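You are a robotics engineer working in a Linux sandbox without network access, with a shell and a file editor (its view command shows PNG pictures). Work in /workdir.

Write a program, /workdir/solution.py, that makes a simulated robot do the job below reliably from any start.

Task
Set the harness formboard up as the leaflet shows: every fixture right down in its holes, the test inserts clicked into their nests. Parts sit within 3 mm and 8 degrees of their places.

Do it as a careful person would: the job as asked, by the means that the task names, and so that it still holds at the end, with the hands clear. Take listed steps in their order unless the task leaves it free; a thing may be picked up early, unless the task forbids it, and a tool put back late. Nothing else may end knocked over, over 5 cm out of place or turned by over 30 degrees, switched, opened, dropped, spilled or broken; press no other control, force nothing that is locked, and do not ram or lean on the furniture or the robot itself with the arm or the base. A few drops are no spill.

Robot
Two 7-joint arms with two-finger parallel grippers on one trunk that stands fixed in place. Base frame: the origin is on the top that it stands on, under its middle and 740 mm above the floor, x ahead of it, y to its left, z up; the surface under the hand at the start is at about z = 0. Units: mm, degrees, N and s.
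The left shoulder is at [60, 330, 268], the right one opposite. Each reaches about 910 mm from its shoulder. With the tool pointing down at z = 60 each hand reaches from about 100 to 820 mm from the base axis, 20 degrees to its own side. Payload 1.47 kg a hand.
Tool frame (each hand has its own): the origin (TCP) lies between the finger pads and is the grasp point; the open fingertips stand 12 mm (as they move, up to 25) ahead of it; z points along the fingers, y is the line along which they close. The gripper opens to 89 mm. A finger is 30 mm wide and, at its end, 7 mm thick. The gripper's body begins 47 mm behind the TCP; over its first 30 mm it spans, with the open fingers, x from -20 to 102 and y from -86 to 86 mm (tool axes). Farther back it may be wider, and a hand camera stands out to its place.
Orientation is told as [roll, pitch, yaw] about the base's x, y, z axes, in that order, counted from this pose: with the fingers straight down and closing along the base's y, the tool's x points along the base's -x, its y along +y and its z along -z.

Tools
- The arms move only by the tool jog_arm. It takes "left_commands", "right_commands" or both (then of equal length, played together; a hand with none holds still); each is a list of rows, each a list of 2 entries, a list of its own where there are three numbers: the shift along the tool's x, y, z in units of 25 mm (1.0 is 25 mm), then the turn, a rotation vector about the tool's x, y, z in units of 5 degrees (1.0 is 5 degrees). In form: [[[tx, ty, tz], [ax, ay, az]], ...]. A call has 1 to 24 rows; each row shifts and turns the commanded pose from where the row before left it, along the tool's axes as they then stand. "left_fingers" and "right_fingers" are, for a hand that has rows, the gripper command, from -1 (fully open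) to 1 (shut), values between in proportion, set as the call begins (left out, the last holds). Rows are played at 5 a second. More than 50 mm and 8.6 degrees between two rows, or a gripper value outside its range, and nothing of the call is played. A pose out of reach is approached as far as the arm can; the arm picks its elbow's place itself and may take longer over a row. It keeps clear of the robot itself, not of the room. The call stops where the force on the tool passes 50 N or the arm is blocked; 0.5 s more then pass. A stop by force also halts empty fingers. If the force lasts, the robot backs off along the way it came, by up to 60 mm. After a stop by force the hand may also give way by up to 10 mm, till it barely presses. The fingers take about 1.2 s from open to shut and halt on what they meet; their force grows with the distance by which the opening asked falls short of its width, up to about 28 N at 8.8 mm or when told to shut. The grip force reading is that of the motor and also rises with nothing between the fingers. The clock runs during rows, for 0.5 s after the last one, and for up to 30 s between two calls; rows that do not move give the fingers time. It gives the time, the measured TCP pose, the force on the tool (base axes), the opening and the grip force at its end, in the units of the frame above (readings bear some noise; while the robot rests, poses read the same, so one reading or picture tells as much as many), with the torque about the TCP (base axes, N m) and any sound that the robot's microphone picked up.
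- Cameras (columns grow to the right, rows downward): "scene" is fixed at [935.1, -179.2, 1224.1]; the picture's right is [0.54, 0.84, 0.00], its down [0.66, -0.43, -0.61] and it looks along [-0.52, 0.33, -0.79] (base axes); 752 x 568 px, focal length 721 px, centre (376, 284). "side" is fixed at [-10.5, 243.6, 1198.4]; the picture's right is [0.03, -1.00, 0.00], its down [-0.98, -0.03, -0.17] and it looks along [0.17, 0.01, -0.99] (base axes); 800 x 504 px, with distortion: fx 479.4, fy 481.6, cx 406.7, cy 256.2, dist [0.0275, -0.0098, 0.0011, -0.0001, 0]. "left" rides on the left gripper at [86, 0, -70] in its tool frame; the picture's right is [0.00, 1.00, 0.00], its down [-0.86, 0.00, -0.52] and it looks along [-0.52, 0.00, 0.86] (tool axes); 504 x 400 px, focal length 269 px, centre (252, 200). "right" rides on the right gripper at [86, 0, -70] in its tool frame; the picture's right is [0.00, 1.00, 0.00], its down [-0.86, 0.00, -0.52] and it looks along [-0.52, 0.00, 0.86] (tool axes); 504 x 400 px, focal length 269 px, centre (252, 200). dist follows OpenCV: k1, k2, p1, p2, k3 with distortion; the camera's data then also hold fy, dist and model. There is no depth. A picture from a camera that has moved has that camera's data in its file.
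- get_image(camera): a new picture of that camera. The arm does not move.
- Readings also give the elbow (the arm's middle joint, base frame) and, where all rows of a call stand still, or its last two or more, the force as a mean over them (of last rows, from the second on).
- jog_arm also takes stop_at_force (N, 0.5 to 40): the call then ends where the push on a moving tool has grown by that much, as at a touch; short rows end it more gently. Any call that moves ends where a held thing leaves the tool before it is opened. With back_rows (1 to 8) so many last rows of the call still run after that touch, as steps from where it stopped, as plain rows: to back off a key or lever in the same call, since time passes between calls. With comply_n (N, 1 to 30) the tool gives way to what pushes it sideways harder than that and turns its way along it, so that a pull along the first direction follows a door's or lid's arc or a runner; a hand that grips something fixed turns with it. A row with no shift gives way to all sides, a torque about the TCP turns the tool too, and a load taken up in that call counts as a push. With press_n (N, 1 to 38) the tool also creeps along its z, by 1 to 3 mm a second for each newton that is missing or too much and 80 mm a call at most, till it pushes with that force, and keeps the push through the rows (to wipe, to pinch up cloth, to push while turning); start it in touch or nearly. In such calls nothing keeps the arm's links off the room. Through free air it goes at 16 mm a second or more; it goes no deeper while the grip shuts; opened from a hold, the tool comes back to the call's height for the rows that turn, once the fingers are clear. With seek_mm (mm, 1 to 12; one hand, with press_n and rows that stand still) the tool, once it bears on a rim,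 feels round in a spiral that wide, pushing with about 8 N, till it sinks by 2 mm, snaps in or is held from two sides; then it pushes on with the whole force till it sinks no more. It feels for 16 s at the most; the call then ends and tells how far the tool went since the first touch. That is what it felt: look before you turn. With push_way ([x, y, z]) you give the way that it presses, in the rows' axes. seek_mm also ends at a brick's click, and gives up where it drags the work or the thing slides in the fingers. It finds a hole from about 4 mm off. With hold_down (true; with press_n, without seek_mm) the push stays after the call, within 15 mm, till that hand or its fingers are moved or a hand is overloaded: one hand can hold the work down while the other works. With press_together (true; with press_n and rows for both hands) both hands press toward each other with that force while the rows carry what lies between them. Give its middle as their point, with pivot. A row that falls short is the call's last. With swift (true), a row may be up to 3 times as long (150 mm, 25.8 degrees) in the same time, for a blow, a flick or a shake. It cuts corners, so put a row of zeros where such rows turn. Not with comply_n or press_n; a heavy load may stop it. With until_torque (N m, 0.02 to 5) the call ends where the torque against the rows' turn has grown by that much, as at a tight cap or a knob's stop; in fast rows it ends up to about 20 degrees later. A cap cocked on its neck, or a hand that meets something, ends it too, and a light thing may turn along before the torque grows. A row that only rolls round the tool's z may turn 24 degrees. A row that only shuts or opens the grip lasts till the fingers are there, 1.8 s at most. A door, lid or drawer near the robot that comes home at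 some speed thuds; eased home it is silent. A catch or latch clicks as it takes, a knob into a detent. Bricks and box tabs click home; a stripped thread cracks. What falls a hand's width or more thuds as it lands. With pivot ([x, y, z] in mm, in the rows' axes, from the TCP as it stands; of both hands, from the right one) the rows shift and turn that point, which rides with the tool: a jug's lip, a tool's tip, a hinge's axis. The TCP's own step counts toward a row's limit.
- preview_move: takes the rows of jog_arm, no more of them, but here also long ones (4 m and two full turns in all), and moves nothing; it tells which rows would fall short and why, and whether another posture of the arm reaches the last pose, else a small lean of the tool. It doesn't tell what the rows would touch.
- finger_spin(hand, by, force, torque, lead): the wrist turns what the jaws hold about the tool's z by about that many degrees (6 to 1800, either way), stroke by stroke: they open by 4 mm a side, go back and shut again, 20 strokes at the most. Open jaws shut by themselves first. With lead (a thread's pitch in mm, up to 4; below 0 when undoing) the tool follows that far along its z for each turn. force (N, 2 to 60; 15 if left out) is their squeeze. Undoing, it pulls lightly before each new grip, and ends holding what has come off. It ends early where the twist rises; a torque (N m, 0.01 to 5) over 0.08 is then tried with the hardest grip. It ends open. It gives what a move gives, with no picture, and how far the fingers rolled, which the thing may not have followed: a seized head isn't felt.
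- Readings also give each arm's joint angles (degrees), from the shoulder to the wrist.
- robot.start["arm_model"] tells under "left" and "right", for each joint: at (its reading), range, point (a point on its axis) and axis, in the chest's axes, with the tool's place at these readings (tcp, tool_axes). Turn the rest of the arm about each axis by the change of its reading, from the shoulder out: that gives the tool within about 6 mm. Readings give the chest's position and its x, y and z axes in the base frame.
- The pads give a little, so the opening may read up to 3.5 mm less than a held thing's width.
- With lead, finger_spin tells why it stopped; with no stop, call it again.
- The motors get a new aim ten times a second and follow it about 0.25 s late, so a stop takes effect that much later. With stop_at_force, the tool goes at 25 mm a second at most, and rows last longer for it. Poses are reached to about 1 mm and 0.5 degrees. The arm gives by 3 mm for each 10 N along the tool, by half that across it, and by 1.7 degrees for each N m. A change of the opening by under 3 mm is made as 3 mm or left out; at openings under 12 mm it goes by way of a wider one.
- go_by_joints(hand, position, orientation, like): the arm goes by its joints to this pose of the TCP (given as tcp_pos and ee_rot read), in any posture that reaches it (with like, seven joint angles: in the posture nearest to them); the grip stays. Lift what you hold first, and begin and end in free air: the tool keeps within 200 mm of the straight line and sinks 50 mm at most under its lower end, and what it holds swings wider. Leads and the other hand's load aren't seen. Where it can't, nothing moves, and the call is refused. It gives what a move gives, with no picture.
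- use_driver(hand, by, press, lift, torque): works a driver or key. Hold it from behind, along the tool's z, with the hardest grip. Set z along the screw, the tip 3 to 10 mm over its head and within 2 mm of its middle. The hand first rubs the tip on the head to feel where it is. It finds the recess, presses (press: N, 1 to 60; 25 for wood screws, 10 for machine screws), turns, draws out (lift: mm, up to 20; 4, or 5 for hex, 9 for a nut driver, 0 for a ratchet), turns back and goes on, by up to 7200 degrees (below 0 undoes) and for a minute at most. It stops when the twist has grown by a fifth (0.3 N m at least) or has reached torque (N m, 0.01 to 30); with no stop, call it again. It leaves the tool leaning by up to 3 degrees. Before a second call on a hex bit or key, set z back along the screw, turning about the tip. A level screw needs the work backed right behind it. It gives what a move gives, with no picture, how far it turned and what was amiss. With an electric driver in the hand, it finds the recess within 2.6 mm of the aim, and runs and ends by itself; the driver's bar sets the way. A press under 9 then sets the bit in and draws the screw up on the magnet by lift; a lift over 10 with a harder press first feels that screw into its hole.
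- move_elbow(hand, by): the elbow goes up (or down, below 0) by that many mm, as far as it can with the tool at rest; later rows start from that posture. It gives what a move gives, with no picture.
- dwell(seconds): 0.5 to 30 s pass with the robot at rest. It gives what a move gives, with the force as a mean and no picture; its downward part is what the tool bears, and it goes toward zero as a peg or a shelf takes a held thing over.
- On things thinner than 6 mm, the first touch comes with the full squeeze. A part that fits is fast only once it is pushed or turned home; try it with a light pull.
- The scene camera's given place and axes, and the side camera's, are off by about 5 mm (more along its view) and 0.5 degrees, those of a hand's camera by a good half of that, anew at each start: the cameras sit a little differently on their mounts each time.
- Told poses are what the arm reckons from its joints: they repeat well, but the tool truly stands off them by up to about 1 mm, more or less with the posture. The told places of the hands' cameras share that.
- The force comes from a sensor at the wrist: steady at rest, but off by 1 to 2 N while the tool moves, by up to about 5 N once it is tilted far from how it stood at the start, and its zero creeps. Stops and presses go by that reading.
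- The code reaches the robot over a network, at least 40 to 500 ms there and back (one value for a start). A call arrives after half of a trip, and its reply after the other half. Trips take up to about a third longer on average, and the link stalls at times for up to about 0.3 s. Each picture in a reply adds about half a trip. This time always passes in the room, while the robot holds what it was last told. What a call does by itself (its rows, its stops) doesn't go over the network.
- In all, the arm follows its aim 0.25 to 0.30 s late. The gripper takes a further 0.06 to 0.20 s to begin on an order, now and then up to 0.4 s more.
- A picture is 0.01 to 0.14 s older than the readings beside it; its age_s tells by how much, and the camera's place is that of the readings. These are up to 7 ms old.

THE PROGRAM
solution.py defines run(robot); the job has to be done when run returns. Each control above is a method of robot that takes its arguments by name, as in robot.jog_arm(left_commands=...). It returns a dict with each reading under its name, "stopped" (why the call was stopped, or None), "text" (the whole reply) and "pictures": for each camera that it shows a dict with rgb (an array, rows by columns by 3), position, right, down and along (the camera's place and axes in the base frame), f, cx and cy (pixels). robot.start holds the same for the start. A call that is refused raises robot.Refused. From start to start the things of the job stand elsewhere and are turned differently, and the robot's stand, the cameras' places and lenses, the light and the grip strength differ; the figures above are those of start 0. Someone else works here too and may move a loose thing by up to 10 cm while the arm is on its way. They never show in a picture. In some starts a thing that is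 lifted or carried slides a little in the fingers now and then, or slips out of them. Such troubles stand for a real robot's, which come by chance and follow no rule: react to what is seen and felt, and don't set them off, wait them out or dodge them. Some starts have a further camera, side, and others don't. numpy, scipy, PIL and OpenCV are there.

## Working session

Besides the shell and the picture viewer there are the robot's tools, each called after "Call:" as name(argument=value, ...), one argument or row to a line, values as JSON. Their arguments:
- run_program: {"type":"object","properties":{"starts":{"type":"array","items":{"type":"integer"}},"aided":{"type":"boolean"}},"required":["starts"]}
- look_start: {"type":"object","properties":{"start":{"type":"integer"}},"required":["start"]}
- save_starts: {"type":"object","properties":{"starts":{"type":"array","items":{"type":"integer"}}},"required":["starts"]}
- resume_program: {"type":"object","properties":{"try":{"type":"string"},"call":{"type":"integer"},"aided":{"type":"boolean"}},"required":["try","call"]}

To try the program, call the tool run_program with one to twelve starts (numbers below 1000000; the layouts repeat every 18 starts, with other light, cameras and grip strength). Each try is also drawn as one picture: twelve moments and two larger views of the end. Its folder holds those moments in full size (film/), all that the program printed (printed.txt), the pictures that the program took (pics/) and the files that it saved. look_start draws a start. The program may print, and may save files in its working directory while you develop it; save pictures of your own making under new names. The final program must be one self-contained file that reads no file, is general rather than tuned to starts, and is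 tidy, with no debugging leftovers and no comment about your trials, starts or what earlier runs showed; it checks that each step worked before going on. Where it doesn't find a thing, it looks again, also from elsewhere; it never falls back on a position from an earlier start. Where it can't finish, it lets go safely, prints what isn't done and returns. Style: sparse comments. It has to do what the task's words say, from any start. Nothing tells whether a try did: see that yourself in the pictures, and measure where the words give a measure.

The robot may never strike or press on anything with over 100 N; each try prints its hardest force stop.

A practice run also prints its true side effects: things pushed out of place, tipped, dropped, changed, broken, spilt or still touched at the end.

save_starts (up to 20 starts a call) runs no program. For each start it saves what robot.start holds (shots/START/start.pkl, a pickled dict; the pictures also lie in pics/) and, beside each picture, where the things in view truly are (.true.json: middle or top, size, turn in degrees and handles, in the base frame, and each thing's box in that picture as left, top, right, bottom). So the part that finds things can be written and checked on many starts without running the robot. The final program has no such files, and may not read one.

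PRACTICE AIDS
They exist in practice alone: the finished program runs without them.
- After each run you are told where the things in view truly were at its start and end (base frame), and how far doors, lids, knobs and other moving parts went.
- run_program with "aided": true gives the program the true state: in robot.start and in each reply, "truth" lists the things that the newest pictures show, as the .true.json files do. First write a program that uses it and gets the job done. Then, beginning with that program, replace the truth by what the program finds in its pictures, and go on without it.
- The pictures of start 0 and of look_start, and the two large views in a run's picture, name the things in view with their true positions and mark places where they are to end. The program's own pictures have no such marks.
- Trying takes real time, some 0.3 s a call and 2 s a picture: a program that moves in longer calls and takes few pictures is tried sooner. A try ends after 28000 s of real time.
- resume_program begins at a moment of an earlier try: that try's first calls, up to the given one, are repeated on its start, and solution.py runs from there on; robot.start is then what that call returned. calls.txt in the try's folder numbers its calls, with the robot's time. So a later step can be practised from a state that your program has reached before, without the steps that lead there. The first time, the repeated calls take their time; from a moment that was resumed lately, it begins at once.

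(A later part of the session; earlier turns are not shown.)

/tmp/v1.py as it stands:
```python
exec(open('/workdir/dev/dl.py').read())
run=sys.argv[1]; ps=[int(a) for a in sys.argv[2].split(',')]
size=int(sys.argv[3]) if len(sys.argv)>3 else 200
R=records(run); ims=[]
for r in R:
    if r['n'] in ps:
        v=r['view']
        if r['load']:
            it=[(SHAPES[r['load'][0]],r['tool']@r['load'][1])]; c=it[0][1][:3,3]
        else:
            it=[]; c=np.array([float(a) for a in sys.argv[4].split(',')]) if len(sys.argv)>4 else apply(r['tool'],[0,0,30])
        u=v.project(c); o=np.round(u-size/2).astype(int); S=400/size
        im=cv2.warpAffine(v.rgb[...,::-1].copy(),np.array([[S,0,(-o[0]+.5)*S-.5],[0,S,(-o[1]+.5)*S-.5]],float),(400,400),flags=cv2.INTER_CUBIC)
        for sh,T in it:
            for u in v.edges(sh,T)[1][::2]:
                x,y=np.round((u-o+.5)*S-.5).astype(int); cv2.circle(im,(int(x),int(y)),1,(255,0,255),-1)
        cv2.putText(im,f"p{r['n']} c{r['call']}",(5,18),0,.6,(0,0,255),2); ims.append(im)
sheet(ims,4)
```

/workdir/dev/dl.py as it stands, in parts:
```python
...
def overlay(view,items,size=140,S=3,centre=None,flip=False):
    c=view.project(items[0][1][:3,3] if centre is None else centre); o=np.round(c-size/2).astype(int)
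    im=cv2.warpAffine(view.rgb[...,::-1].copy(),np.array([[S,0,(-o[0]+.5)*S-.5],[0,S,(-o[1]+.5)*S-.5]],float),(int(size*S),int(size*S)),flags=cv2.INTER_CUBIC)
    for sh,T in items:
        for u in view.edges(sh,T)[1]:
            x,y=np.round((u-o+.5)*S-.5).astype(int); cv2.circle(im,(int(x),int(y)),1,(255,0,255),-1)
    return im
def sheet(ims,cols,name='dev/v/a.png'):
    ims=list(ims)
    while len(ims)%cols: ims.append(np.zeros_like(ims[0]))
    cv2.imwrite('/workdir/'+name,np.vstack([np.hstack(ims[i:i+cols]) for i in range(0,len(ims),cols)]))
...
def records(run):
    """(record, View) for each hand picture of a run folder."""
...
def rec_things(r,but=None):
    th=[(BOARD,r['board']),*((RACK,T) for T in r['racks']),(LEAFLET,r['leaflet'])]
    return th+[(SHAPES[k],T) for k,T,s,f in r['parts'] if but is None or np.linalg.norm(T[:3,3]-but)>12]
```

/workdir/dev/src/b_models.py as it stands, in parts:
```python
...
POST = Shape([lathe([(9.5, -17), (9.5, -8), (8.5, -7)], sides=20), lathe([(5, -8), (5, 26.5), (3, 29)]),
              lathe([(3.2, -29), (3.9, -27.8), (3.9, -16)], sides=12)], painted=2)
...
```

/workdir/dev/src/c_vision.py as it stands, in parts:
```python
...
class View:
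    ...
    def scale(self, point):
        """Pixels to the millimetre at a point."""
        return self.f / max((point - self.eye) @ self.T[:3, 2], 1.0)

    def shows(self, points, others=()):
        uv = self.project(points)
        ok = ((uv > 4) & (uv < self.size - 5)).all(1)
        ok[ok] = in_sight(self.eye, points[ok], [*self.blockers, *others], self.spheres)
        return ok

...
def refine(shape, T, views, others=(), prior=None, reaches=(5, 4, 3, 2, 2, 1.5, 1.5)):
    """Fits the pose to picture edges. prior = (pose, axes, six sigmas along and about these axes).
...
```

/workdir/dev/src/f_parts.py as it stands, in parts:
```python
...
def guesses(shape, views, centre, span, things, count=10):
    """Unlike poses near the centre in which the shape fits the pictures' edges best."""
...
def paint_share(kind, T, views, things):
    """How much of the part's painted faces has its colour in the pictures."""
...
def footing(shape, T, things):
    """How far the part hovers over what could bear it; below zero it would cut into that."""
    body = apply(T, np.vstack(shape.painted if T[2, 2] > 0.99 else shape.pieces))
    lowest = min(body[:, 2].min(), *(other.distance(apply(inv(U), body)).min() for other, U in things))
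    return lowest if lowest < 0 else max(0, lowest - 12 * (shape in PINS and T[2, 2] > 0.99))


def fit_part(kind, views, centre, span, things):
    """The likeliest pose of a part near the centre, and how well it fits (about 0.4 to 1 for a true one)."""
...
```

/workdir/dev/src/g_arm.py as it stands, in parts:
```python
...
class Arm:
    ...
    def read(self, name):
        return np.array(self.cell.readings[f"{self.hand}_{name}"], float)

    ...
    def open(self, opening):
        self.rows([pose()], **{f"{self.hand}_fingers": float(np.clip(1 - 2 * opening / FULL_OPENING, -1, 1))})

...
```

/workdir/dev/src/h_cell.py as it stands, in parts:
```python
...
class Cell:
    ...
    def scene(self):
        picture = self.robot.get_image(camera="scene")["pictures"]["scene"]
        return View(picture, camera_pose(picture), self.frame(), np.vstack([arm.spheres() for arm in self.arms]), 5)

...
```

View /workdir/dev/v/a.png

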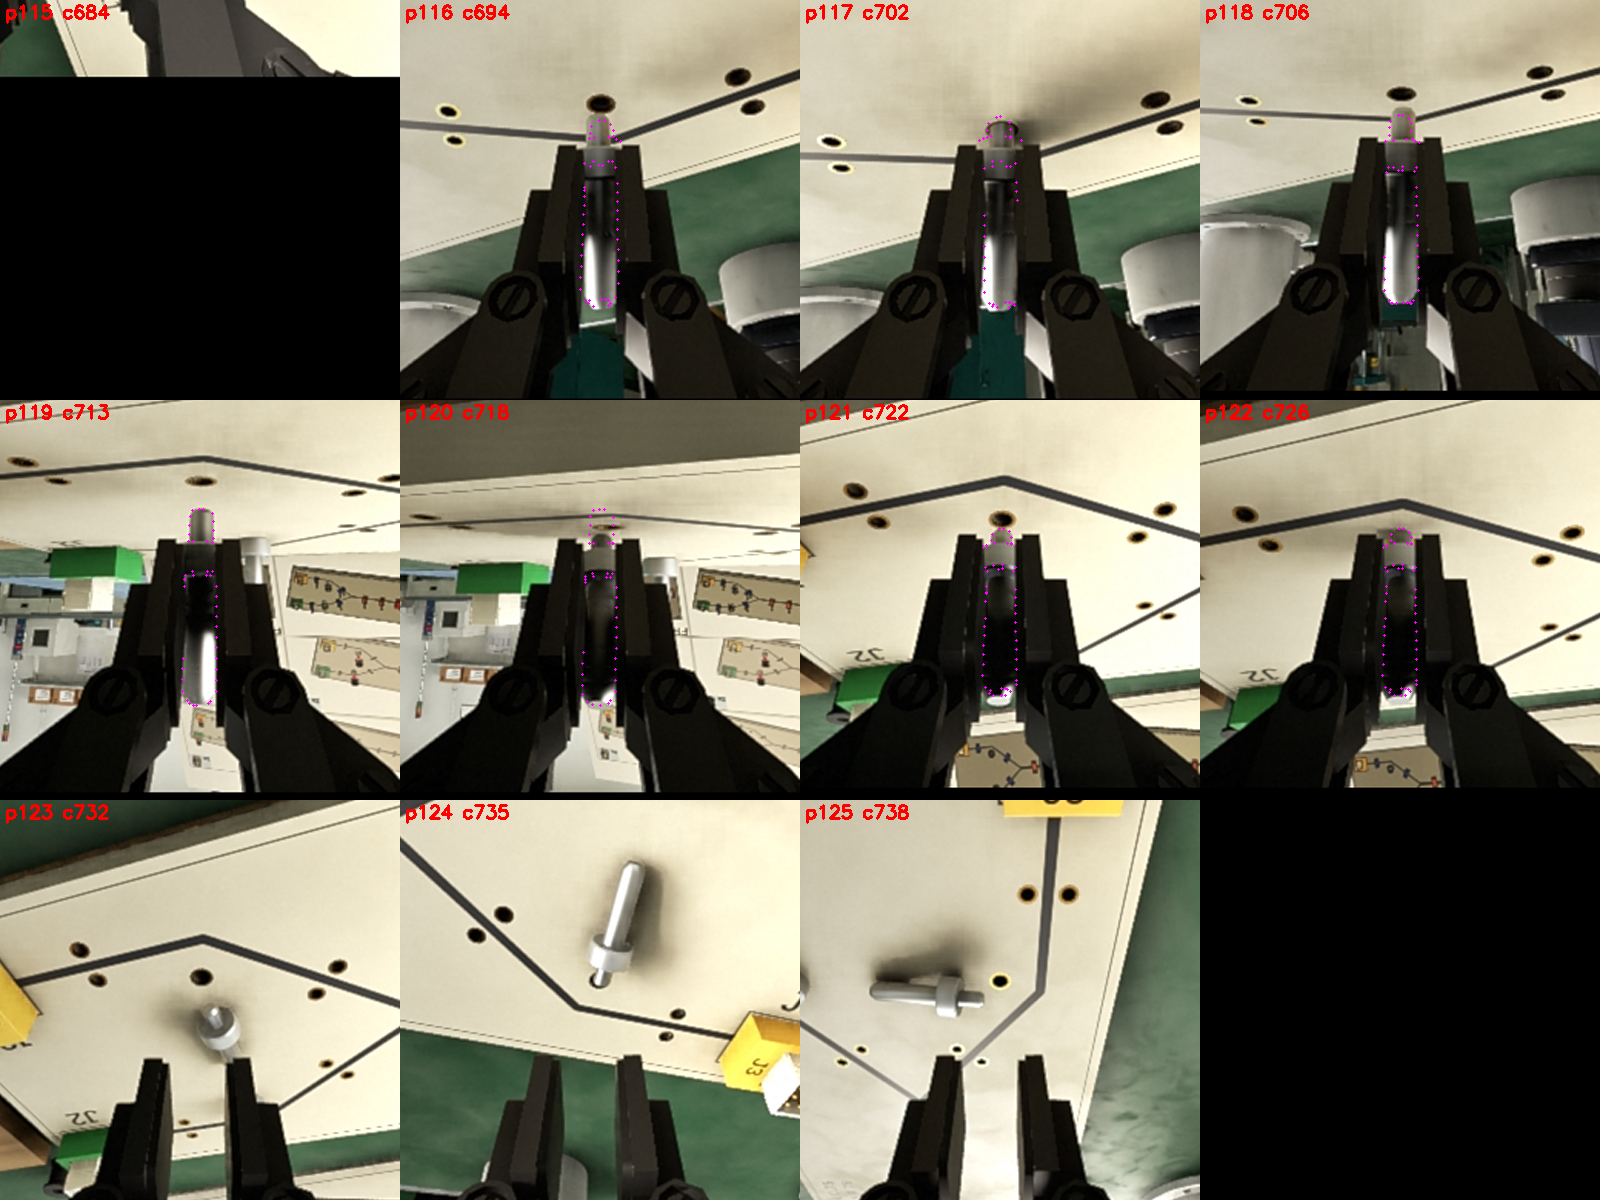

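```bash
cd /workdir; python /tmp/v1.py 017_start6 83,84,85,86,87,88,89,90 260 271,-191,45; python - <<'E'
import json,glob
for n in (2,6):
    for f in sorted(glob.glob(f'/workdir/shots/{n}/pics/*scene.true.json')):
        d=json.load(open(f)); d=d if isinstance(d,list) else d.get('things',d)
        for t in d:
            if 'post' in t['name']: print(n,t)
E
```

```text
2 {'name': 'corner post', 'centre': [268.0, 356.0, 21.0], 'size': [19.0, 19.0, 58.0], 'yaw': -67.0, 'tilt': 50, 'foot_top_z': [-7.0, 48.0], 'box': [499, 260, 519, 275]}
2 {'name': 'corner post', 'centre': [418.0, 368.0, 29.0], 'size': [19.0, 19.0, 58.0], 'yaw': -76.0, 'tilt': 0, 'foot_top_z': [0.0, 58.0], 'box': [553, 299, 567, 326]}
6 {'name': 'corner post', 'centre': [496.0, 283.0, 9.0], 'size': [19.0, 19.0, 58.0], 'yaw': 87.0, 'tilt': 98, 'foot_top_z': [-9.0, 26.0], 'box': [648, 315, 677, 342]}
6 {'name': 'corner post', 'centre': [101.0, 214.0, 29.0], 'size': [19.0, 19.0, 58.0], 'yaw': 16.0, 'tilt': 0, 'foot_top_z': [0.0, 58.0], 'box': [484, 202, 494, 227]}
```

View /workdir/dev/v/a.png

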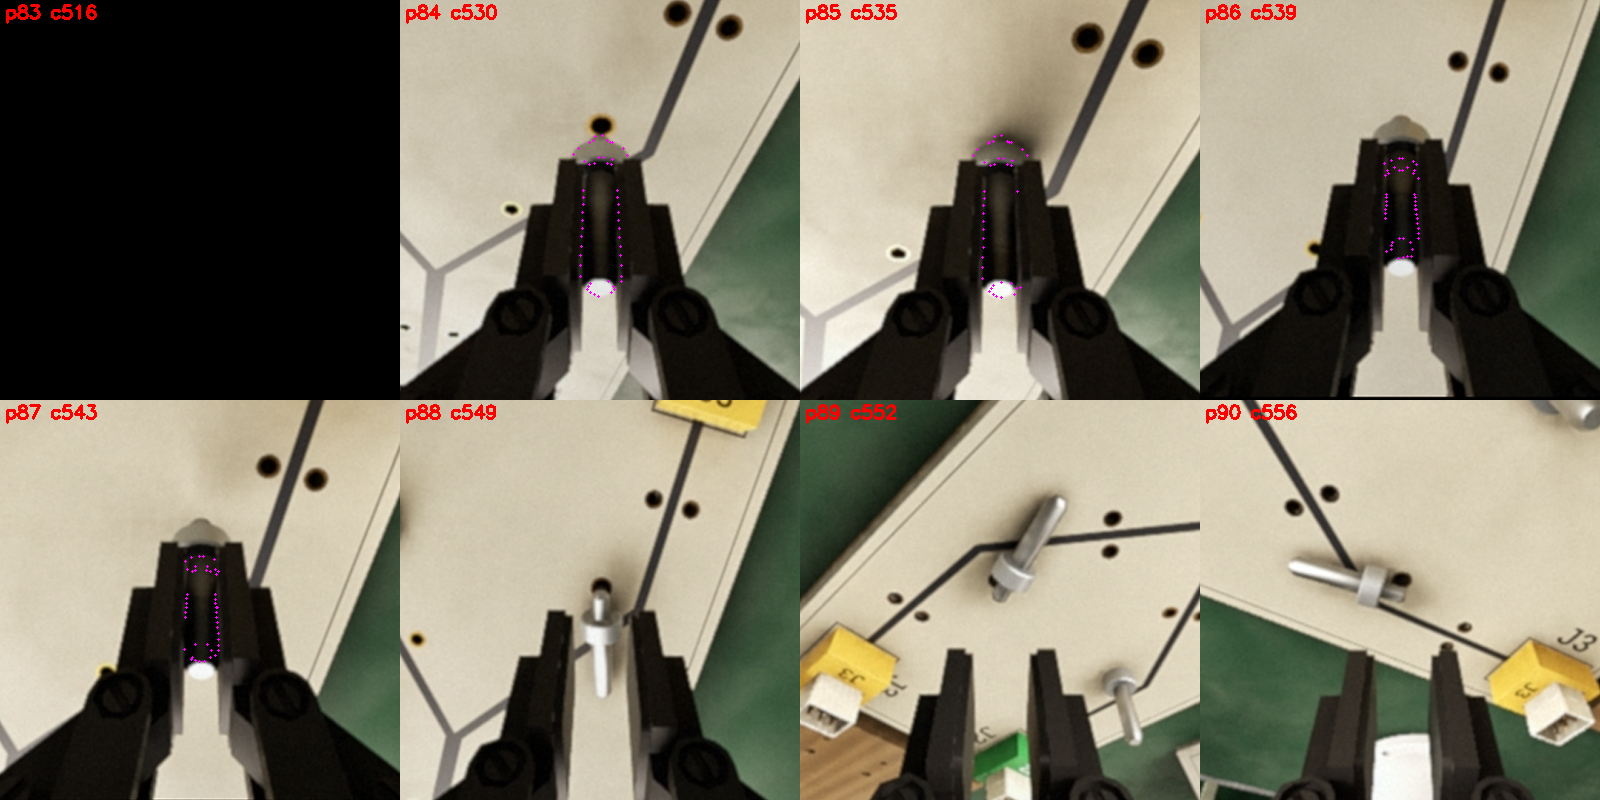

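```bash
cd /workdir; cat dev/src/c_vision.py dev/src/f_parts.py; grep "inspect post" runs/017_start2/log.txt | head -5 | cut -c1-150
```

```text
# ---------------------------------------------------------------- pictures

def sample(image, uv):
    uv = np.ascontiguousarray(uv, np.float32)
    return cv2.remap(image, uv, None, cv2.INTER_LINEAR, borderMode=cv2.BORDER_REPLICATE)


def in_sight(eye, points, things, spheres=np.zeros((0, 4))):
    length, ray = np.linalg.norm(points - eye, axis=1), unit(points - eye)
    along = np.clip(ray @ (spheres[:, :3] - eye).T, 0, length[:, None])
    aside = ((spheres[:, :3] - eye) ** 2).sum(1) - 2 * along * (ray @ (spheres[:, :3] - eye).T) + along ** 2
    ok = (aside > spheres[:, 3] ** 2).all(1)
    for shape, T in things:
        local = inv(T)
        start, way = apply(local, eye), ray @ T[:3, :3]
        t = (np.array([shape.low, shape.high]) - start)[:, None] / np.where(way == 0, 1e-9, way)
        near = ok & (np.maximum(t.min(0).max(1), 0) < np.minimum(t.max(0).min(1), length))
        if near.any():
            ok[near] = ~shape.hides(apply(local, points[near]), start)
    return ok


# Ranges of hue, of richness (saturation, raised for bright pixels), of saturation and of brightness.
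PAINTS = {"red nest": [(-14, 9), (0.62, 2), (0, 2), (0.15, 2)], "green nest": [(110, 146), (0.58, 2), (0, 2), (0.12, 2)],
          "yellow nest": [(33, 66), (0.76, 2), (0, 2), (0.2, 2)], "orange fork": [(9, 30), (0.8, 2), (0, 2), (0.3, 2)],
          "blue fork": [(200, 250), (0.55, 2), (0.3, 2), (0.15, 2)], "insert": [(-99, 400), (0, 2), (-1, 0.17), (0.5, 2)],
          "post": [(-99, 400), (0, 2), (-1, 0.11), (0.3, 2)], "sleeve": [(-99, 400), (-1, 2), (-1, 0.14), (-1, 0.33)]}
PALE = ("insert", "post")
PAPER = np.array([221, 214, 198])


class View:
    """A picture with its camera's pose and the shapes and spheres that may stand in the way."""

    def __init__(self, picture, T, blockers=(), spheres=np.zeros((0, 4)), slack=0.5, gain=1.0):
        self.rgb = np.asarray(picture["rgb"])[..., :3]
        self.T, self.f, self.slack, self.gain = T, picture["f"], slack, gain
        self.centre = np.array([picture["cx"], picture["cy"]]) - 0.5
        self.size = np.array(self.rgb.shape[1::-1])
        self.blockers, self.spheres, self.paints = list(blockers), spheres, {}
        self.tone = cv2.GaussianBlur(np.sqrt(self.rgb.astype(np.float32) + 12) * 16, (0, 0), 0.6)

    def paint(self, kind):
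        """Where the picture has the colour of a kind of part."""
        if kind not in self.paints:
            smooth = cv2.GaussianBlur(self.rgb, (0, 0), 0.8).astype(np.float32)
            smooth *= np.float32(1 + (self.gain - 1) * np.clip((255 - smooth) / 25, 0, 1)) / 255
            h, s, v = cv2.split(cv2.cvtColor(smooth, cv2.COLOR_RGB2HSV))
            channels = ((h + 30) % 360 - 30, s + 0.3 * v, s * v / (v + 0.04), v)
            self.paints[kind] = np.all([(c > low) & (c < high) for c, (low, high) in zip(channels, PAINTS[kind])], 0)
        return self.paints[kind]

    def cover(self, pieces, T):
        """Where the picture would show convex pieces."""
        mask = np.zeros(self.rgb.shape[:2], np.uint8)
        for piece in pieces:
            corners = np.rint(np.clip(self.project(apply(T, piece)), -2000, 2000) * 16).astype(np.int32)
            cv2.fillConvexPoly(mask, cv2.convexHull(corners), 1, shift=4)
        return mask

    @property
    def eye(self):
        return self.T[:3, 3]

    def project(self, points):
        local = (points - self.eye) @ self.T[:3, :3]
        return local[..., :2] * (self.f / np.maximum(local[..., 2:], 1.0)) + self.centre

    def lift(self, uv, point):
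        """The points that the pixels show at the depth of a point."""
        rays = np.c_[(uv - self.centre) / self.f, np.ones(len(uv))]
        return apply(self.T, rays * self.f / self.scale(point))

    def scale(self, point):
        """Pixels to the millimetre at a point."""
        return self.f / max((point - self.eye) @ self.T[:3, 2], 1.0)

    def shows(self, points, others=()):
        uv = self.project(points)
        ok = ((uv > 4) & (uv < self.size - 5)).all(1)
        ok[ok] = in_sight(self.eye, points[ok], [*self.blockers, *others], self.spheres)
        return ok

    def edges(self, shape, T, others=()):
        """The shape's visible edge samples: own-frame points, pixels, picture normals and weights."""
        index, weight = shape.outline(apply(inv(T), self.eye))
        points = apply(T, shape.points[index])
        ok = self.shows(points, others)
        index, weight, points = index[ok], weight[ok], points[ok]
        uv = self.project(points)
        along = self.project(points + shape.tangents[index] @ T[:3, :3].T) - uv
        scale = np.linalg.norm(along, axis=1)
        weight = weight * np.minimum(1, scale * np.linalg.norm(points - self.eye, axis=1) / self.f)
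        return shape.points[index], uv, unit(along)[:, ::-1] * [1, -1], weight

    def snap(self, uv, normals, reach):
        """Offset along each normal to the likeliest picture edge, and that edge's strength (0 to 1)."""
        steps = np.arange(-np.ceil(reach) - 1.5, np.ceil(reach) + 1.6, 0.5)
        line = uv[:, None] + steps[:, None] * normals[:, None]
        side = normals[:, None, ::-1] * [1, -1]
        a, b, c = (sample(self.tone, line + s * side) for s in (-1, 0, 1))
        mean = (a + b + c) / 3
        across = np.linalg.norm(mean[:, 2:] - mean[:, :-2], axis=2)
        clean = across - 0.5 * np.linalg.norm(a - c, axis=2)[:, 1:-1]
        left, mid, right = across[:, :-2], across[:, 1:-1], across[:, 2:]
        strength = np.clip((clean[:, 1:-1] - 3) / 14, 0, None) * ((mid >= left) & (mid > right))
        best = (np.sqrt(strength) * np.exp(-(steps[2:-2] / reach) ** 2)).argmax(1)
        rows = np.arange(len(uv))
        left, mid, right = left[rows, best], mid[rows, best], right[rows, best]
        fine = np.clip(0.25 * (left - right) / np.minimum(left - 2 * mid + right, -1e-6), -0.25, 0.25)
        return steps[2:-2][best] + fine, np.minimum(strength[rows, best], 1)

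    def responses(self, point, half, cell, others):
        """Edge strength in eight directions on a grid of cells (pixels wide) round a point, and the cells in sight."""
        fine = int(np.ceil(cell))
        steps = (np.arange((2 * half + 1) * fine) - (fine - 1) / 2 - half * fine) * cell / fine
        uv = self.project(point) + np.stack(np.meshgrid(steps, steps), 2)
        gy, gx = (sample(self.tone, uv + d) - sample(self.tone, uv - d) for d in ([0, 0.7], [0.7, 0]))
        across = np.stack([np.linalg.norm(gx * np.cos(a) + gy * np.sin(a), axis=2)
                           for a in np.arange(8) * np.pi / 8], 2).astype(np.float32)
        strength = np.clip((across - 1.5 * np.roll(across, 4, 2) - 4) / 16, 0, 1)
        strength = cv2.GaussianBlur(cv2.dilate(strength, np.ones((fine | 1, fine | 1))), (0, 0), 0.6 * fine)
        strength = strength[fine // 2::fine, fine // 2::fine]
        uv = uv[fine // 2::fine, fine // 2::fine]
        visible = self.shows(self.lift(uv.reshape(-1, 2), point), others).reshape(uv.shape[:2])
        return strength - 0.4 * strength.mean(2, keepdims=True), visible


def search(shape, views, poses, offsets, tolerance, others=()):
    """How well the pictures' edges fit the shape in each of the poses, shifted by each of the offsets."""
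    turns, places = poses[:, :3, :3], poses[:, :3, 3]
    centre = places.mean(0)
    scores = np.zeros((len(poses), len(offsets)), np.float32)
    for view in views:
        cell = max(1.0, tolerance * view.scale(centre))
        shifts = np.rint((view.project(centre + offsets) - view.project(centre)) / cell).astype(int)
        reach = np.abs(shifts).max()
        seen = ((view.eye - places)[:, None] @ turns)[:, 0] @ DIRECTIONS.T
        index = np.array([shape.sketch(k) for k in seen.argmax(1)])
        points = places[:, None] + shape.points[index] @ turns.transpose(0, 2, 1)
        uv = view.project(points)
        along = view.project(points + shape.tangents[index] @ turns.transpose(0, 2, 1)) - uv
        bins = np.rint(np.arctan2(along[..., 0], -along[..., 1]) * 8 / np.pi).astype(int) % 8
        cells = np.rint(np.clip((uv - view.project(centre)) / cell, -110, 110)).astype(int)
        half = np.abs(cells).max() + reach
        strength, visible = view.responses(centre, half, cell, others)
        strength[~visible] = 0.15
        windows = sliding_window_view(strength.transpose(2, 0, 1).copy(), (2 * reach + 1,) * 2, (1, 2))
        cells += half - reach
        maps = sum(windows[bins[:, k], cells[:, k, 1], cells[:, k, 0]] for k in range(shape.detail))
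        scores += maps[:, shifts[:, 1] + reach, shifts[:, 0] + reach] / shape.detail / len(views)
    return scores


def refine(shape, T, views, others=(), prior=None, reaches=(5, 4, 3, 2, 2, 1.5, 1.5)):
    """Fits the pose to picture edges. prior = (pose, axes, six sigmas along and about these axes).

    Returns the pose and the share of its edges that the pictures bear out."""
    home, axes, sigmas = prior or (T, np.eye(3), (8, 8, 8, 15, 15, 15))
    stiff = np.kron(np.eye(2), axes).T / np.array(sigmas, float)[:, None]
    shifts, support = np.zeros((len(views), 3)), 0.0
    firm = np.repeat([view.slack ** -2 for view in views], 3)
    for reach in reaches:
        H, g = np.diag(np.r_[np.zeros(6), firm] + 0.01), np.r_[np.zeros(6), -firm * shifts.ravel()]
        H[:6, :6] += stiff.T @ stiff
        g[:6] = stiff.T @ stiff @ np.r_[home[:3, 3] - T[:3, 3], rotvec(home[:3, :3] @ T[:3, :3].T)]
        found = total = 0.0
        for k, view in enumerate(views):
            seen = shifted(T, shifts[k])
            points, uv, normals, weight = view.edges(shape, seen, others)
            if len(uv) < 3:
                continue
            offset, strength = view.snap(uv, normals, reach)
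            world = apply(seen, points)
            local = (world - view.eye) @ view.T[:3, :3]
            pull = np.c_[normals, -np.sum(normals * local[:, :2], 1) / local[:, 2]] * view.f / local[:, 2:]
            pull = pull @ view.T[:3, :3].T
            J = np.zeros((len(uv), len(g)))
            J[:, :3], J[:, 3:6] = pull, np.radians(np.cross(world - seen[:3, 3], pull))
            J[:, 6 + 3 * k:9 + 3 * k] = pull
            w = 2 * weight * strength / (1 + (offset / (0.35 * reach)) ** 2)
            H += J.T @ (J * w[:, None])
            g += J.T @ (w * offset)
            found += np.sum(weight * strength * np.exp(-(offset / 1.2) ** 2))
            total += weight.sum()
        step = np.linalg.solve(H, g)
        T = pose(T[:3, 3] + step[:3], rot(step[3:6]) @ T[:3, :3])
        shifts += step[6:].reshape(-1, 3)
        support = found / max(total, 12)
    return T, support


# ---------------------------------------------------------------- finding the parts

OPEN_END = 0.19
RESTING = {NEST: [Z], INSERT: [X, Y, Z], POST: [Z], SLEEVE: [Z, X], WIDE_FORK: [Z, X], NARROW_FORK: [Z, X]}


def spins(shape):
    """The turns about its own z after which a shape looks different."""
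    return np.arange(0, {NEST: 360, POST: 1, SLEEVE: 1}.get(shape, 180), 15)


def orientations(shape):
    """Orientations to try: first those that lie square on a level top, then all others."""
    square = [rot(Z, yaw) @ align(up, Z) for up in RESTING[shape]
              for yaw in (range(0, 360, 8) if up is not Z else np.arange(0, spins(shape)[-1] + 8, 8))]
    axes = sphere_points(200 if len(spins(shape)) > 1 else 500)
    axes = axes[axes[:, 2] > 0] if shape in (INSERT, SLEEVE) else axes
    return np.array(square + [align(Z, axis) @ rot(Z, spin) for axis in axes for spin in spins(shape)]), len(square)


ORIENTATIONS = {shape: orientations(shape) for shape in RESTING}


def guesses(shape, views, centre, span, things, count=10):
    """Unlike poses near the centre in which the shape fits the pictures' edges best."""
    turns, square = ORIENTATIONS[shape]
    steps = np.arange(-span, span + 1, 2.0)
    offsets = grid(steps, steps, steps)
    scores = search(shape, views, all_poses([centre], turns), offsets, 2, things)
    lowest = centre[2] + (turns[:, 2] @ shape.vertices.T).min(1)
    scores[lowest[:, None] + offsets[:, 2] < -3] = -1
    best, scores = scores.argmax(1), scores.max(1)
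    scores[:square] += 0.04
    found = []
    for k in np.argsort(-scores)[:150]:
        T = pose(centre + offsets[best[k]], turns[k])
        if len(found) < count and all(np.linalg.norm(T[:3, 3] - U[:3, 3]) > 5 or gap(T, U)[1] > 25 for U in found):
            found.append(T)
    return found


def paint_share(kind, T, views, things):
    """How much of the part's painted faces has its colour in the pictures."""
    shape, hit, total = SHAPES[kind], 0.0, 20.0
    for view in views:
        rows, columns = np.nonzero(cv2.erode(view.cover(shape.painted, T), np.ones((2, 2), np.uint8)))
        ok = view.shows(view.lift(np.c_[columns, rows], T[:3, 3] + unit(view.eye - T[:3, 3]) * 10), things)
        hit, total = hit + view.paint(kind)[rows[ok], columns[ok]].sum(), total + ok.sum()
    return hit / total


def footing(shape, T, things):
    """How far the part hovers over what could bear it; below zero it would cut into that."""
    body = apply(T, np.vstack(shape.painted if T[2, 2] > 0.99 else shape.pieces))
    lowest = min(body[:, 2].min(), *(other.distance(apply(inv(U), body)).min() for other, U in things))
    return lowest if lowest < 0 else max(0, lowest - 12 * (shape in PINS and T[2, 2] > 0.99))


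def fit_part(kind, views, centre, span, things):
    """The likeliest pose of a part near the centre, and how well it fits (about 0.4 to 1 for a true one)."""
    shape, fits = SHAPES[kind], []
    for T in guesses(shape, views, centre, span, things):
        T, support = refine(shape, T, views, things)
        odd = np.clip((abs(footing(shape, T, things)) - 2.5) / 12, 0, 0.5)
        seen = np.mean([view.shows(apply(T, shape.points), things).mean() for view in views])
        fits.append((T, support * min(1, 0.4 + 1.5 * paint_share(kind, T, views, things), 3 * seen) - odd))
    return max(fits, key=lambda fit: fit[1])


class Chart:
    """A map of the bench from above that gathers where the pictures show each kind's colour."""
    CELL = 4.0

    def __init__(self, centre, span, things):
        axes = [np.arange(c - s, c + s + 1, self.CELL) for c, s in zip(centre, span)]
        self.size, self.things = tuple(map(len, axes)), things
        self.points = grid(*axes, [0])
        for shape, T in things:
            if shape in (BOARD, RACK):
                self.points[(np.abs(apply(inv(T), self.points))[:, :2] < shape.high[:2]).all(1), 2] = shape.high[2]
        self.points[:, 2] += 15
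        self.seen = np.zeros(len(self.points))
        self.votes = {kind: np.zeros((2, len(self.points))) for kind in SHAPES}

    def add(self, view):
        index = np.flatnonzero(view.shows(self.points, self.things))
        ray = self.points[index] - view.eye
        behind = self.points[index] + ray * 13 / np.abs(ray[:, 2:])
        free = view.shows(behind, [thing for thing in self.things if thing[0] not in (BOARD, RACK)])
        index, ray, behind = index[free], ray[free], behind[free]
        weight = np.minimum(1, 330 / np.linalg.norm(ray, axis=1)) ** 3
        dark = in_sight(view.eye, behind + ray * 5 / np.abs(ray[:, 2:]), [t for t in self.things if t[0] is BOARD])
        columns, rows = np.rint(view.project(self.points[index])).astype(int).T
        self.seen[index] += weight
        for kind, votes in self.votes.items():
            share = weight * (dark if kind in PALE else 1)
            votes[:, index] += [share * view.paint(kind)[rows, columns], share]

    def peaks(self, kind):
        """Places, likeliest first, where the kind's colour stands out in a patch of its size."""
        hit, total = self.votes[kind].reshape(2, *self.size)
        size = {NEST: 11, INSERT: 8, SLEEVE: 7}.get(SHAPES[kind], 5) / self.CELL
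        share = hit / (total + 0.08)
        score = ndimage.gaussian_filter(share, size) - ndimage.gaussian_filter(share, 2.2 * size)
        index = np.flatnonzero((score == ndimage.maximum_filter(score, 9)) & (score > 0.04))
        index = index[np.argsort(-score.ravel()[index])]
        return self.points[index]

    def next_target(self, interest, blur):
        """The middle of the least seen stretch; interest in it fades."""
        need = ndimage.gaussian_filter((interest * np.exp(-self.seen)).reshape(self.size), blur / self.CELL, mode="constant")
        target = self.points[(need.ravel() * (interest > 0)).argmax()]
        interest *= 1 - 0.6 * np.exp(-np.sum((self.points - target) ** 2, 1) / (2 * blur) ** 2)
        return target


def squared(shape, T, views, things):
    """The pose set square on a level top, where the pictures bear that out."""
    up = T[2, :3]
    axis = np.sign(up) * (np.abs(up) == np.abs(up).max())
    if shape is SLEEVE and abs(up[2]) < 0.5:
        axis = unit(up * [1, 1, 0])
    level = pose(T[:3, 3], align(T[:3, :3] @ axis, Z) @ T[:3, :3])
    tops = np.array([0, RACK_TOP, BOARD_TOP, RACK_TOP - 12 if shape in PINS and axis[2] > 0 else 0])
    rise = min(tops - apply(level, shape.vertices)[:, 2].min(), key=abs)
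    if angle_between(up, axis) > 4.5 or abs(rise) > 3.5:
        return T
    level = shifted(level, Z * rise)
    level, support = refine(shape, level, views, things, flat_prior(level, 5, 10, 0.3), (3, 2, 1.5, 1.5))
    return level if support > refine(shape, T, views, things, reaches=[1.5])[1] - 0.12 else T


def openness(T, face, views, things):
    """How much an insert's face (own-frame normal) looks like the open end with its pins; None if it is not in sight."""
    a, b = np.diag(INSERT.high)[face == 0]
    across = grid(*[np.linspace(-0.68, 0.68, 16)] * 2)
    points, ramp = apply(T, face * INSERT.high + across @ [a, b]), np.c_[np.ones(len(across)), across]
    values = []
    for view in views:
        facing = unit(view.eye - points.mean(0)) @ T[:3, :3] @ face
        if facing > 0.4 and view.scale(T[:3, 3]) > 0.75 and view.shows(points, things).mean() > 0.9:
            patch = sample(view.rgb, view.project(points)[None])[0].astype(float)
            grey, gold = patch.mean(1), (patch[:, 0] - patch[:, 2]) / (patch[:, 0] + 20)
            grain = (grey - ramp @ np.linalg.lstsq(ramp, grey, rcond=None)[0]).std() / (grey.mean() + 20)
            values.append(grain + np.ptp(np.percentile(gold, (20, 90))))
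    return np.mean(values) if values else None


class Part:
    def __init__(self, kind, T, fit):
        self.kind, self.shape, self.T, self.fit, self.slot = kind, SHAPES[kind], T, fit, None

    @property
    def place(self):
        return self.T[:3, 3]

    def overlaps(self, other):
        inner = apply(inv(other.T) @ self.T, self.shape.points)
        return np.linalg.norm(self.place - other.place) < 12 or (other.shape.distance(inner) < -1).mean() > 0.1
[c158 p39 t374 w411] inspect post [417.63 368.68  30.23] -> [417.76 368.8   30.04] 0.57 2
[c161 p40 t380 w419] inspect post [269.63 356.98  23.41] -> [266.55 360.9   25.03] 0.35 3
[c187 p46 t445 w500] inspect post [219.65 286.44  35.45] -> [208.57 310.26  36.03] 0.24 3
[c218 p53 t522 w567] inspect post [213.53 106.43  27.51] -> [211.74 114.32  14.52] -0.16 3
[c218 p53 t522 w570] inspect post [209.48  63.8   37.23] -> [213.66  56.32  25.2 ] 0.19 3
```

```bash
cd /workdir; cat > /tmp/v2.py <<'E'
exec(open('/workdir/dev/dl.py').read())
R=records('017_start2'); c=np.array([268,356,21.]); ims=[]
near=[r for r in R if r['view'] and r['board'] is not None and np.linalg.norm(r['view'].eye-c)<320 and r['view'].shows(c[None]+[0,0,10])[0] and r['n']<116]
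print([(r['n'],round(np.linalg.norm(r['view'].eye-c))) for r in near])
r=[r for r in R if r['n']==115][0]; T=[T for k,T,s,f in r['parts'] if k=='post' and s is None][0]
for r in near[-8:]:
    v=r['view']; s=v.scale(c)
    ims.append(cv2.resize(overlay(v,[(POST,T)],size=int(90*s),S=400/int(90*s),centre=c),(400,400)))
sheet(ims,4)
E
python /tmp/v2.py
```

```text
[(11, 185), (13, 294), (25, 204), (26, 254), (40, 192), (63, 199), (65, 143), (66, 123), (67, 185), (68, 260), (96, 208), (97, 202), (98, 220), (99, 239), (100, 198), (111, 254), (115, 209)]
```

View /workdir/dev/v/a.png

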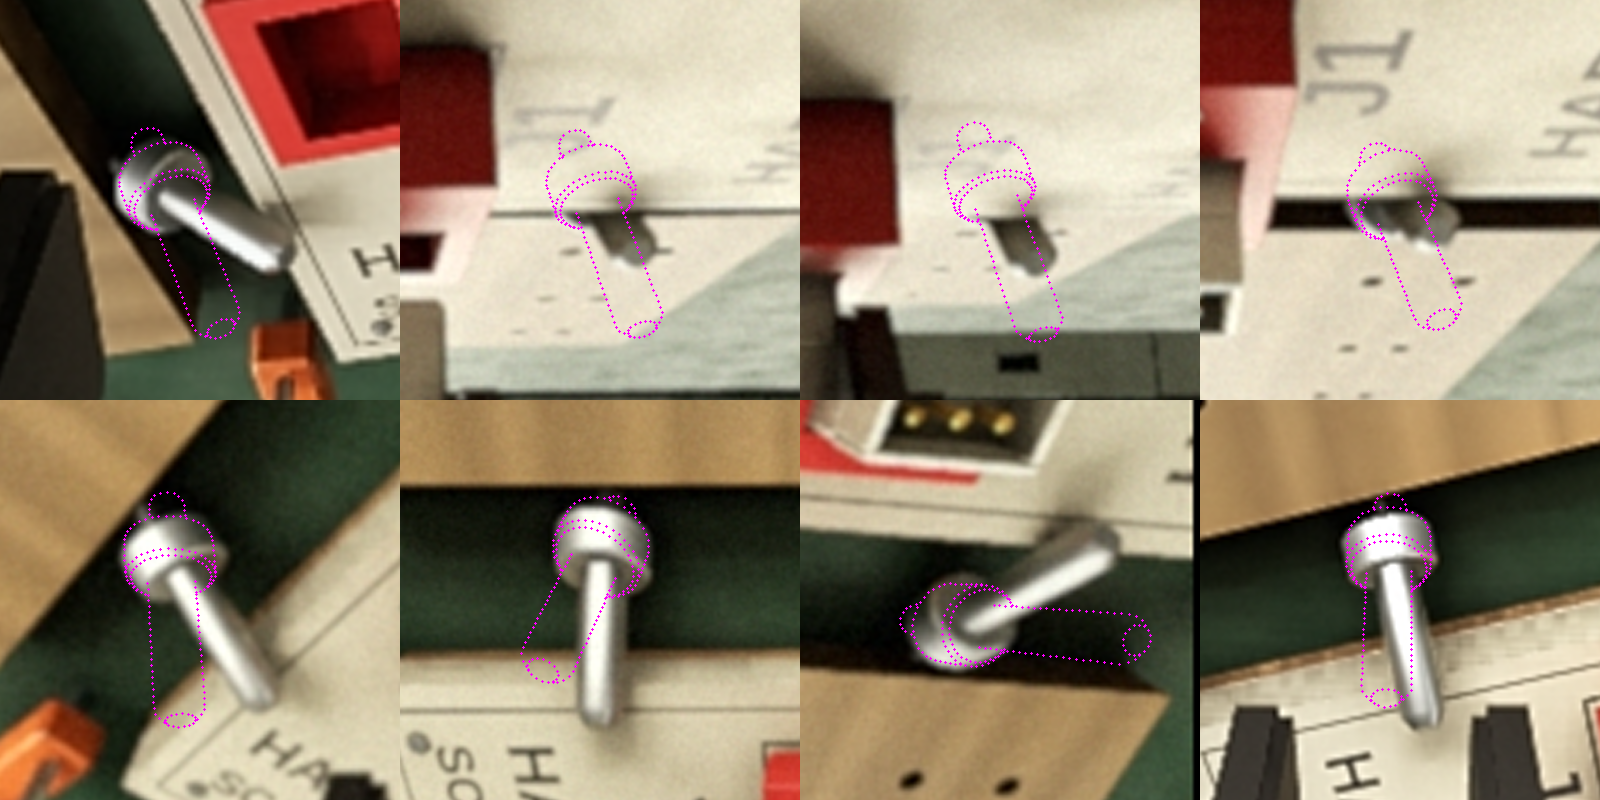

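```bash
cd /workdir; cat > /tmp/v3.py <<'E'
exec(open('/workdir/dev/dl.py').read())
R={r['n']:r for r in records('017_start2')}; c=np.array([269.63,356.98,23.41])
r=R[40]; th=rec_things(r,c)
good=[R[n]['view'] for n in (68,99,100,111,115)]
T,fit=fit_part('post',good,c,16,th); print(T[:3,3],T[:3,2],fit)
for ns in ((11,25),(25,26),(11,25,40),(25,26,40),(25,26,13)):
    vs=[R[n]['view'] for n in ns]
    U,s=refine(POST,T,vs,th); print(ns,U[:3,3],U[:3,2],s,paint_share('post',U,vs,th),footing(POST,U,th))
    for G in guesses(POST,vs,c,16,th):
        V,s=refine(POST,G,vs,th); print('   ',G[:3,3],G[:3,2],'->',V[:3,3],V[:3,2],round(s,2),round(paint_share('post',V,vs,th),2),round(footing(POST,V,th),1))
ims=[]
for n in (11,13,25,26,40,68,111,115):
    v=R[n]['view']; s=v.scale(c)
    ims.append(cv2.resize(overlay(v,[(POST,T)],size=int(90*s),S=400/int(90*s),centre=c),(400,400)))
sheet(ims,4)
E
python /tmp/v3.py | head -60
```

```text
[273.2  359.54  25.4 ] [ 0.34 -0.48  0.81] 0.35737102615372857
(11, 25) [277.29 360.99  37.21] [ 0.38 -0.35  0.86] 0.33923451759913664 0.4368568755846586 0.9125953881626856
    [271.63 356.98  29.41] [ 0.09 -0.63  0.77] -> [271.32 355.34  28.  ] [ 0.08 -0.71  0.7 ] 0.51 0.58 -2.9
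    [275.63 358.98  39.41] [ 0.2  -0.53  0.82] -> [272.68 356.3   30.79] [ 0.14 -0.65  0.74] 0.5 0.57 -2.4
    [275.63 364.98  37.41] [ 0.32 -0.07  0.95] -> [277.69 365.14  42.19] [ 0.3  -0.04  0.95] 0.41 0.58 5.1
    [271.63 360.98  25.41] [ 0.27 -0.27  0.93] -> [275.27 361.12  35.54] [ 0.27 -0.3   0.91] 0.39 0.56 1.9
    [271.63 366.98  25.41] [-0.36  0.02 -0.93] -> [269.25 363.59  19.06] [-0.37 -0.12 -0.92] 0.47 0.61 -8.9
    [273.63 370.98  29.41] [0.24 0.09 0.97] -> [270.6  370.86  21.89] [0.26 0.07 0.96] 0.21 0.66 -6.9
    [269.63 358.98  23.41] [-0.35 -0.47 -0.81] -> [268.68 358.73  20.05] [-0.39 -0.46 -0.8 ] 0.42 0.61 -4.9
    [271.63 368.98  25.41] [-0.39  0.17 -0.9 ] -> [270.16 365.7   23.81] [-0.43  0.04 -0.9 ] 0.44 0.57 -3.6
    [271.63 364.98  25.41] [-0.36 -0.19 -0.91] -> [268.64 359.74  19.11] [-0.39 -0.4  -0.83] 0.42 0.61 -6.6
    [275.63 368.98  31.41] [-0.24  0.18 -0.95] -> [270.65 365.94  19.36] [-0.3   0.03 -0.95] 0.44 0.59 -9.2
(25, 26) [273.29 360.45  27.21] [ 0.37 -0.4   0.84] 0.23357956790231646 0.48881239242685026 0.0021992899781650976
    [269.63 356.98  23.41] [ 0.09 -0.63  0.77] -> [270.17 356.86  23.14] [ 0.09 -0.71  0.7 ] 0.44 0.7 -4.4
    [265.63 360.98  25.41] [-0.16 -0.44  0.89] -> [265.91 360.83  24.8 ] [-0.18 -0.41  0.89] 0.32 0.56 -2.5
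    [271.63 360.98  29.41] [ 0.26 -0.41  0.87] -> [271.03 358.56  26.42] [ 0.2  -0.56  0.8 ] 0.35 0.62 -2.2
    [269.63 356.98  23.41] [-0.39 -0.63 -0.67] -> [269.05 356.59  22.59] [-0.39 -0.66 -0.64] 0.4 0.53 -5.0
    [271.63 370.98  27.41] [0.24 0.09 0.97] -> [271.48 370.15  24.87] [0.26 0.09 0.96] 0.18 0.49 -3.9
    [273.63 364.98  25.41] [ 0.41 -0.19  0.89] -> [273.19 365.57  24.84] [ 0.42 -0.14  0.9 ] 0.23 0.53 -2.6
    [263.63 368.98  25.41] [-0.34  0.24  0.91] -> [264.69 368.26  24.63] [-0.29  0.18  0.94] 0.32 0.53 -3.7
    [271.63 368.98  25.41] [-0.39  0.17 -0.9 ] -> [271.1  366.51  23.97] [-0.41  0.06 -0.91] 0.29 0.5 -3.6
    [269.63 354.98  21.41] [ 0.1  -0.91  0.41] -> [268.52 356.39  21.29] [ 0.05 -0.79  0.61] 0.53 0.75 -6.1
    [271.63 372.98  21.41] [0.26 0.76 0.6 ] -> [271.91 375.25  23.27] [0.26 0.75 0.6 ] 0.27 0.42 -0.4
(11, 25, 40) [272.95 359.49  25.84] [ 0.36 -0.41  0.84] 0.2338781091505452 0.44433349975037445 -0.19432791647711056
    [269.63 354.98  23.41] [ 0.04 -0.77  0.63] -> [269.   354.65  23.35] [ 0.07 -0.79  0.6 ] 0.54 0.61 -4.4
    [273.63 358.98  33.41] [ 0.26 -0.41  0.87] -> [273.15 358.67  31.64] [ 0.22 -0.46  0.86] 0.36 0.53 0.2
    [271.63 360.98  25.41] [ 0.27 -0.27  0.93] -> [271.4  359.69  26.25] [ 0.23 -0.38  0.89] 0.35 0.55 -1.1
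    [273.63 364.98  31.41] [ 0.32 -0.07  0.95] -> [273.54 364.4   31.79] [ 0.3  -0.08  0.95] 0.25 0.51 0.3
    [271.63 370.98  27.41] [0.24 0.09 0.97] -> [271.96 370.42  26.46] [0.23 0.1  0.97] 0.17 0.52 -3.0
    [275.63 366.98  33.41] [-0.36  0.02 -0.93] -> [274.58 364.73  33.31] [-0.38 -0.05 -0.92] 0.24 0.43 5.4
    [257.63 340.98  39.41] [-0.82  0.06  0.57] -> [257.19 340.84  37.02] [-0.79  0.07  0.61] 0.36 0.25 -3.0
    [267.63 354.98  17.41] [-0.19 -0.96  0.23] -> [267.47 354.88  17.39] [-0.11 -0.95  0.29] 0.43 0.63 -7.4
    [273.63 356.98  23.41] [ 0.44 -0.61  0.65] -> [274.25 356.48  23.53] [ 0.44 -0.64  0.63] 0.26 0.39 -2.3
    [263.63 350.98   9.41] [-0.29 -0.92 -0.27] -> [264.22 351.43   9.14] [-0.26 -0.92 -0.3 ] 0.32 0.6 -5.8
(25, 26, 40) [272.3  359.59  26.23] [ 0.35 -0.45  0.82] 0.23672553615923028 0.4704424778761062 -0.4498984296221238
    [269.63 356.98  21.41] [ 0.04 -0.77  0.63] -> [268.54 356.32  21.16] [ 0.04 -0.78  0.63] 0.57 0.74 -5.4
    [269.63 358.98  25.41] [ 0.09 -0.41  0.91] -> [269.34 360.56  25.73] [ 0.09 -0.41  0.91] 0.33 0.57 -1.9
    [269.63 348.98  19.41] [ 0.15 -0.97  0.19] -> [270.13 348.8   17.65] [ 0.14 -0.98  0.11] 0.33 0.53 -4.4
    [269.63 354.98  15.41] [ 0.02 -0.96  0.28] -> [268.91 355.7   17.24] [ 0.07 -0.92  0.38] 0.38 0.66 -7.7
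    [263.63 368.98  25.41] [-0.34  0.24  0.91] -> [264.61 368.4   25.02] [-0.29  0.17  0.94] 0.29 0.48 -3.3
    [263.63 362.98  21.41] [ 0.38  0.55 -0.74] -> [261.63 362.73  20.91] [ 0.28  0.58 -0.76] 0.27 0.43 -3.9
    [273.63 364.98  25.41] [ 0.41 -0.19  0.89] -> [273.01 365.35  24.38] [ 0.42 -0.13  0.9 ] 0.23 0.46 -3.0
    [263.63 356.98  19.41] [-0.31 -0.79  0.53] -> [264.37 357.35  19.24] [-0.32 -0.79  0.52] 0.28 0.52 -6.7
    [273.63 354.98  17.41] [ 0.41 -0.83  0.38] -> [272.49 356.41  18.39] [ 0.36 -0.84  0.42] 0.33 0.58 -7.2
    [267.63 356.98  35.41] [ 0.02  0.69 -0.72] -> [267.91 357.36  34.45] [ 0.08  0.69 -0.72] 0.21 0.46 -2.4
(25, 26, 13) [273.2  359.2   25.46] [ 0.37 -0.39  0.84] 0.22042390711835064 0.43660823481451283 -0.6802041033228647
    [269.63 354.98  21.41] [ 0.04 -0.77  0.63] -> [268.5  354.63  20.16] [ 0.04 -0.77  0.64] 0.55 0.64 -3.7
    [265.63 354.98  15.41] [ 0.1  -0.91  0.41] -> [265.27 354.66  16.12] [ 0.02 -0.87  0.49] 0.42 0.57 -5.6
    [269.63 356.98  25.41] [ 0.09 -0.41  0.91] -> [269.71 357.94  25.16] [ 0.06 -0.46  0.89] 0.3 0.53 -2.0
    [269.63 348.98  19.41] [ 0.15 -0.97  0.19] -> [270.14 349.42  17.26] [ 0.13 -0.98  0.12] 0.33 0.51 -4.6
    [271.63 356.98  19.41] [ 0.44 -0.61  0.65] -> [271.6  356.46  19.63] [ 0.36 -0.67  0.65] 0.31 0.5 -2.9
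    [263.63 354.98  17.41] [-0.31 -0.79  0.53] -> [265.01 355.41  18.59] [-0.2  -0.79  0.58] 0.32 0.53 -4.4
    [271.63 368.98  25.41] [-0.39  0.17 -0.9 ] -> [272.88 367.84  25.08] [-0.33  0.1  -0.94] 0.26 0.36 -3.2
    [265.63 372.98  21.41] [-0.18  0.77  0.62] -> [265.69 374.97  22.35] [-0.16  0.74  0.66] 0.27 0.47 -0.3
    [269.63 356.98  31.41] [-0.06  0.59 -0.81] -> [269.35 356.89  31.89] [-0.04  0.61 -0.79] 0.21 0.45 -1.8
    [263.63 368.98  25.41] [-0.34  0.24  0.91] -> [264.35 367.86  24.99] [-0.28  0.18  0.94] 0.25 0.44 -3.4
```

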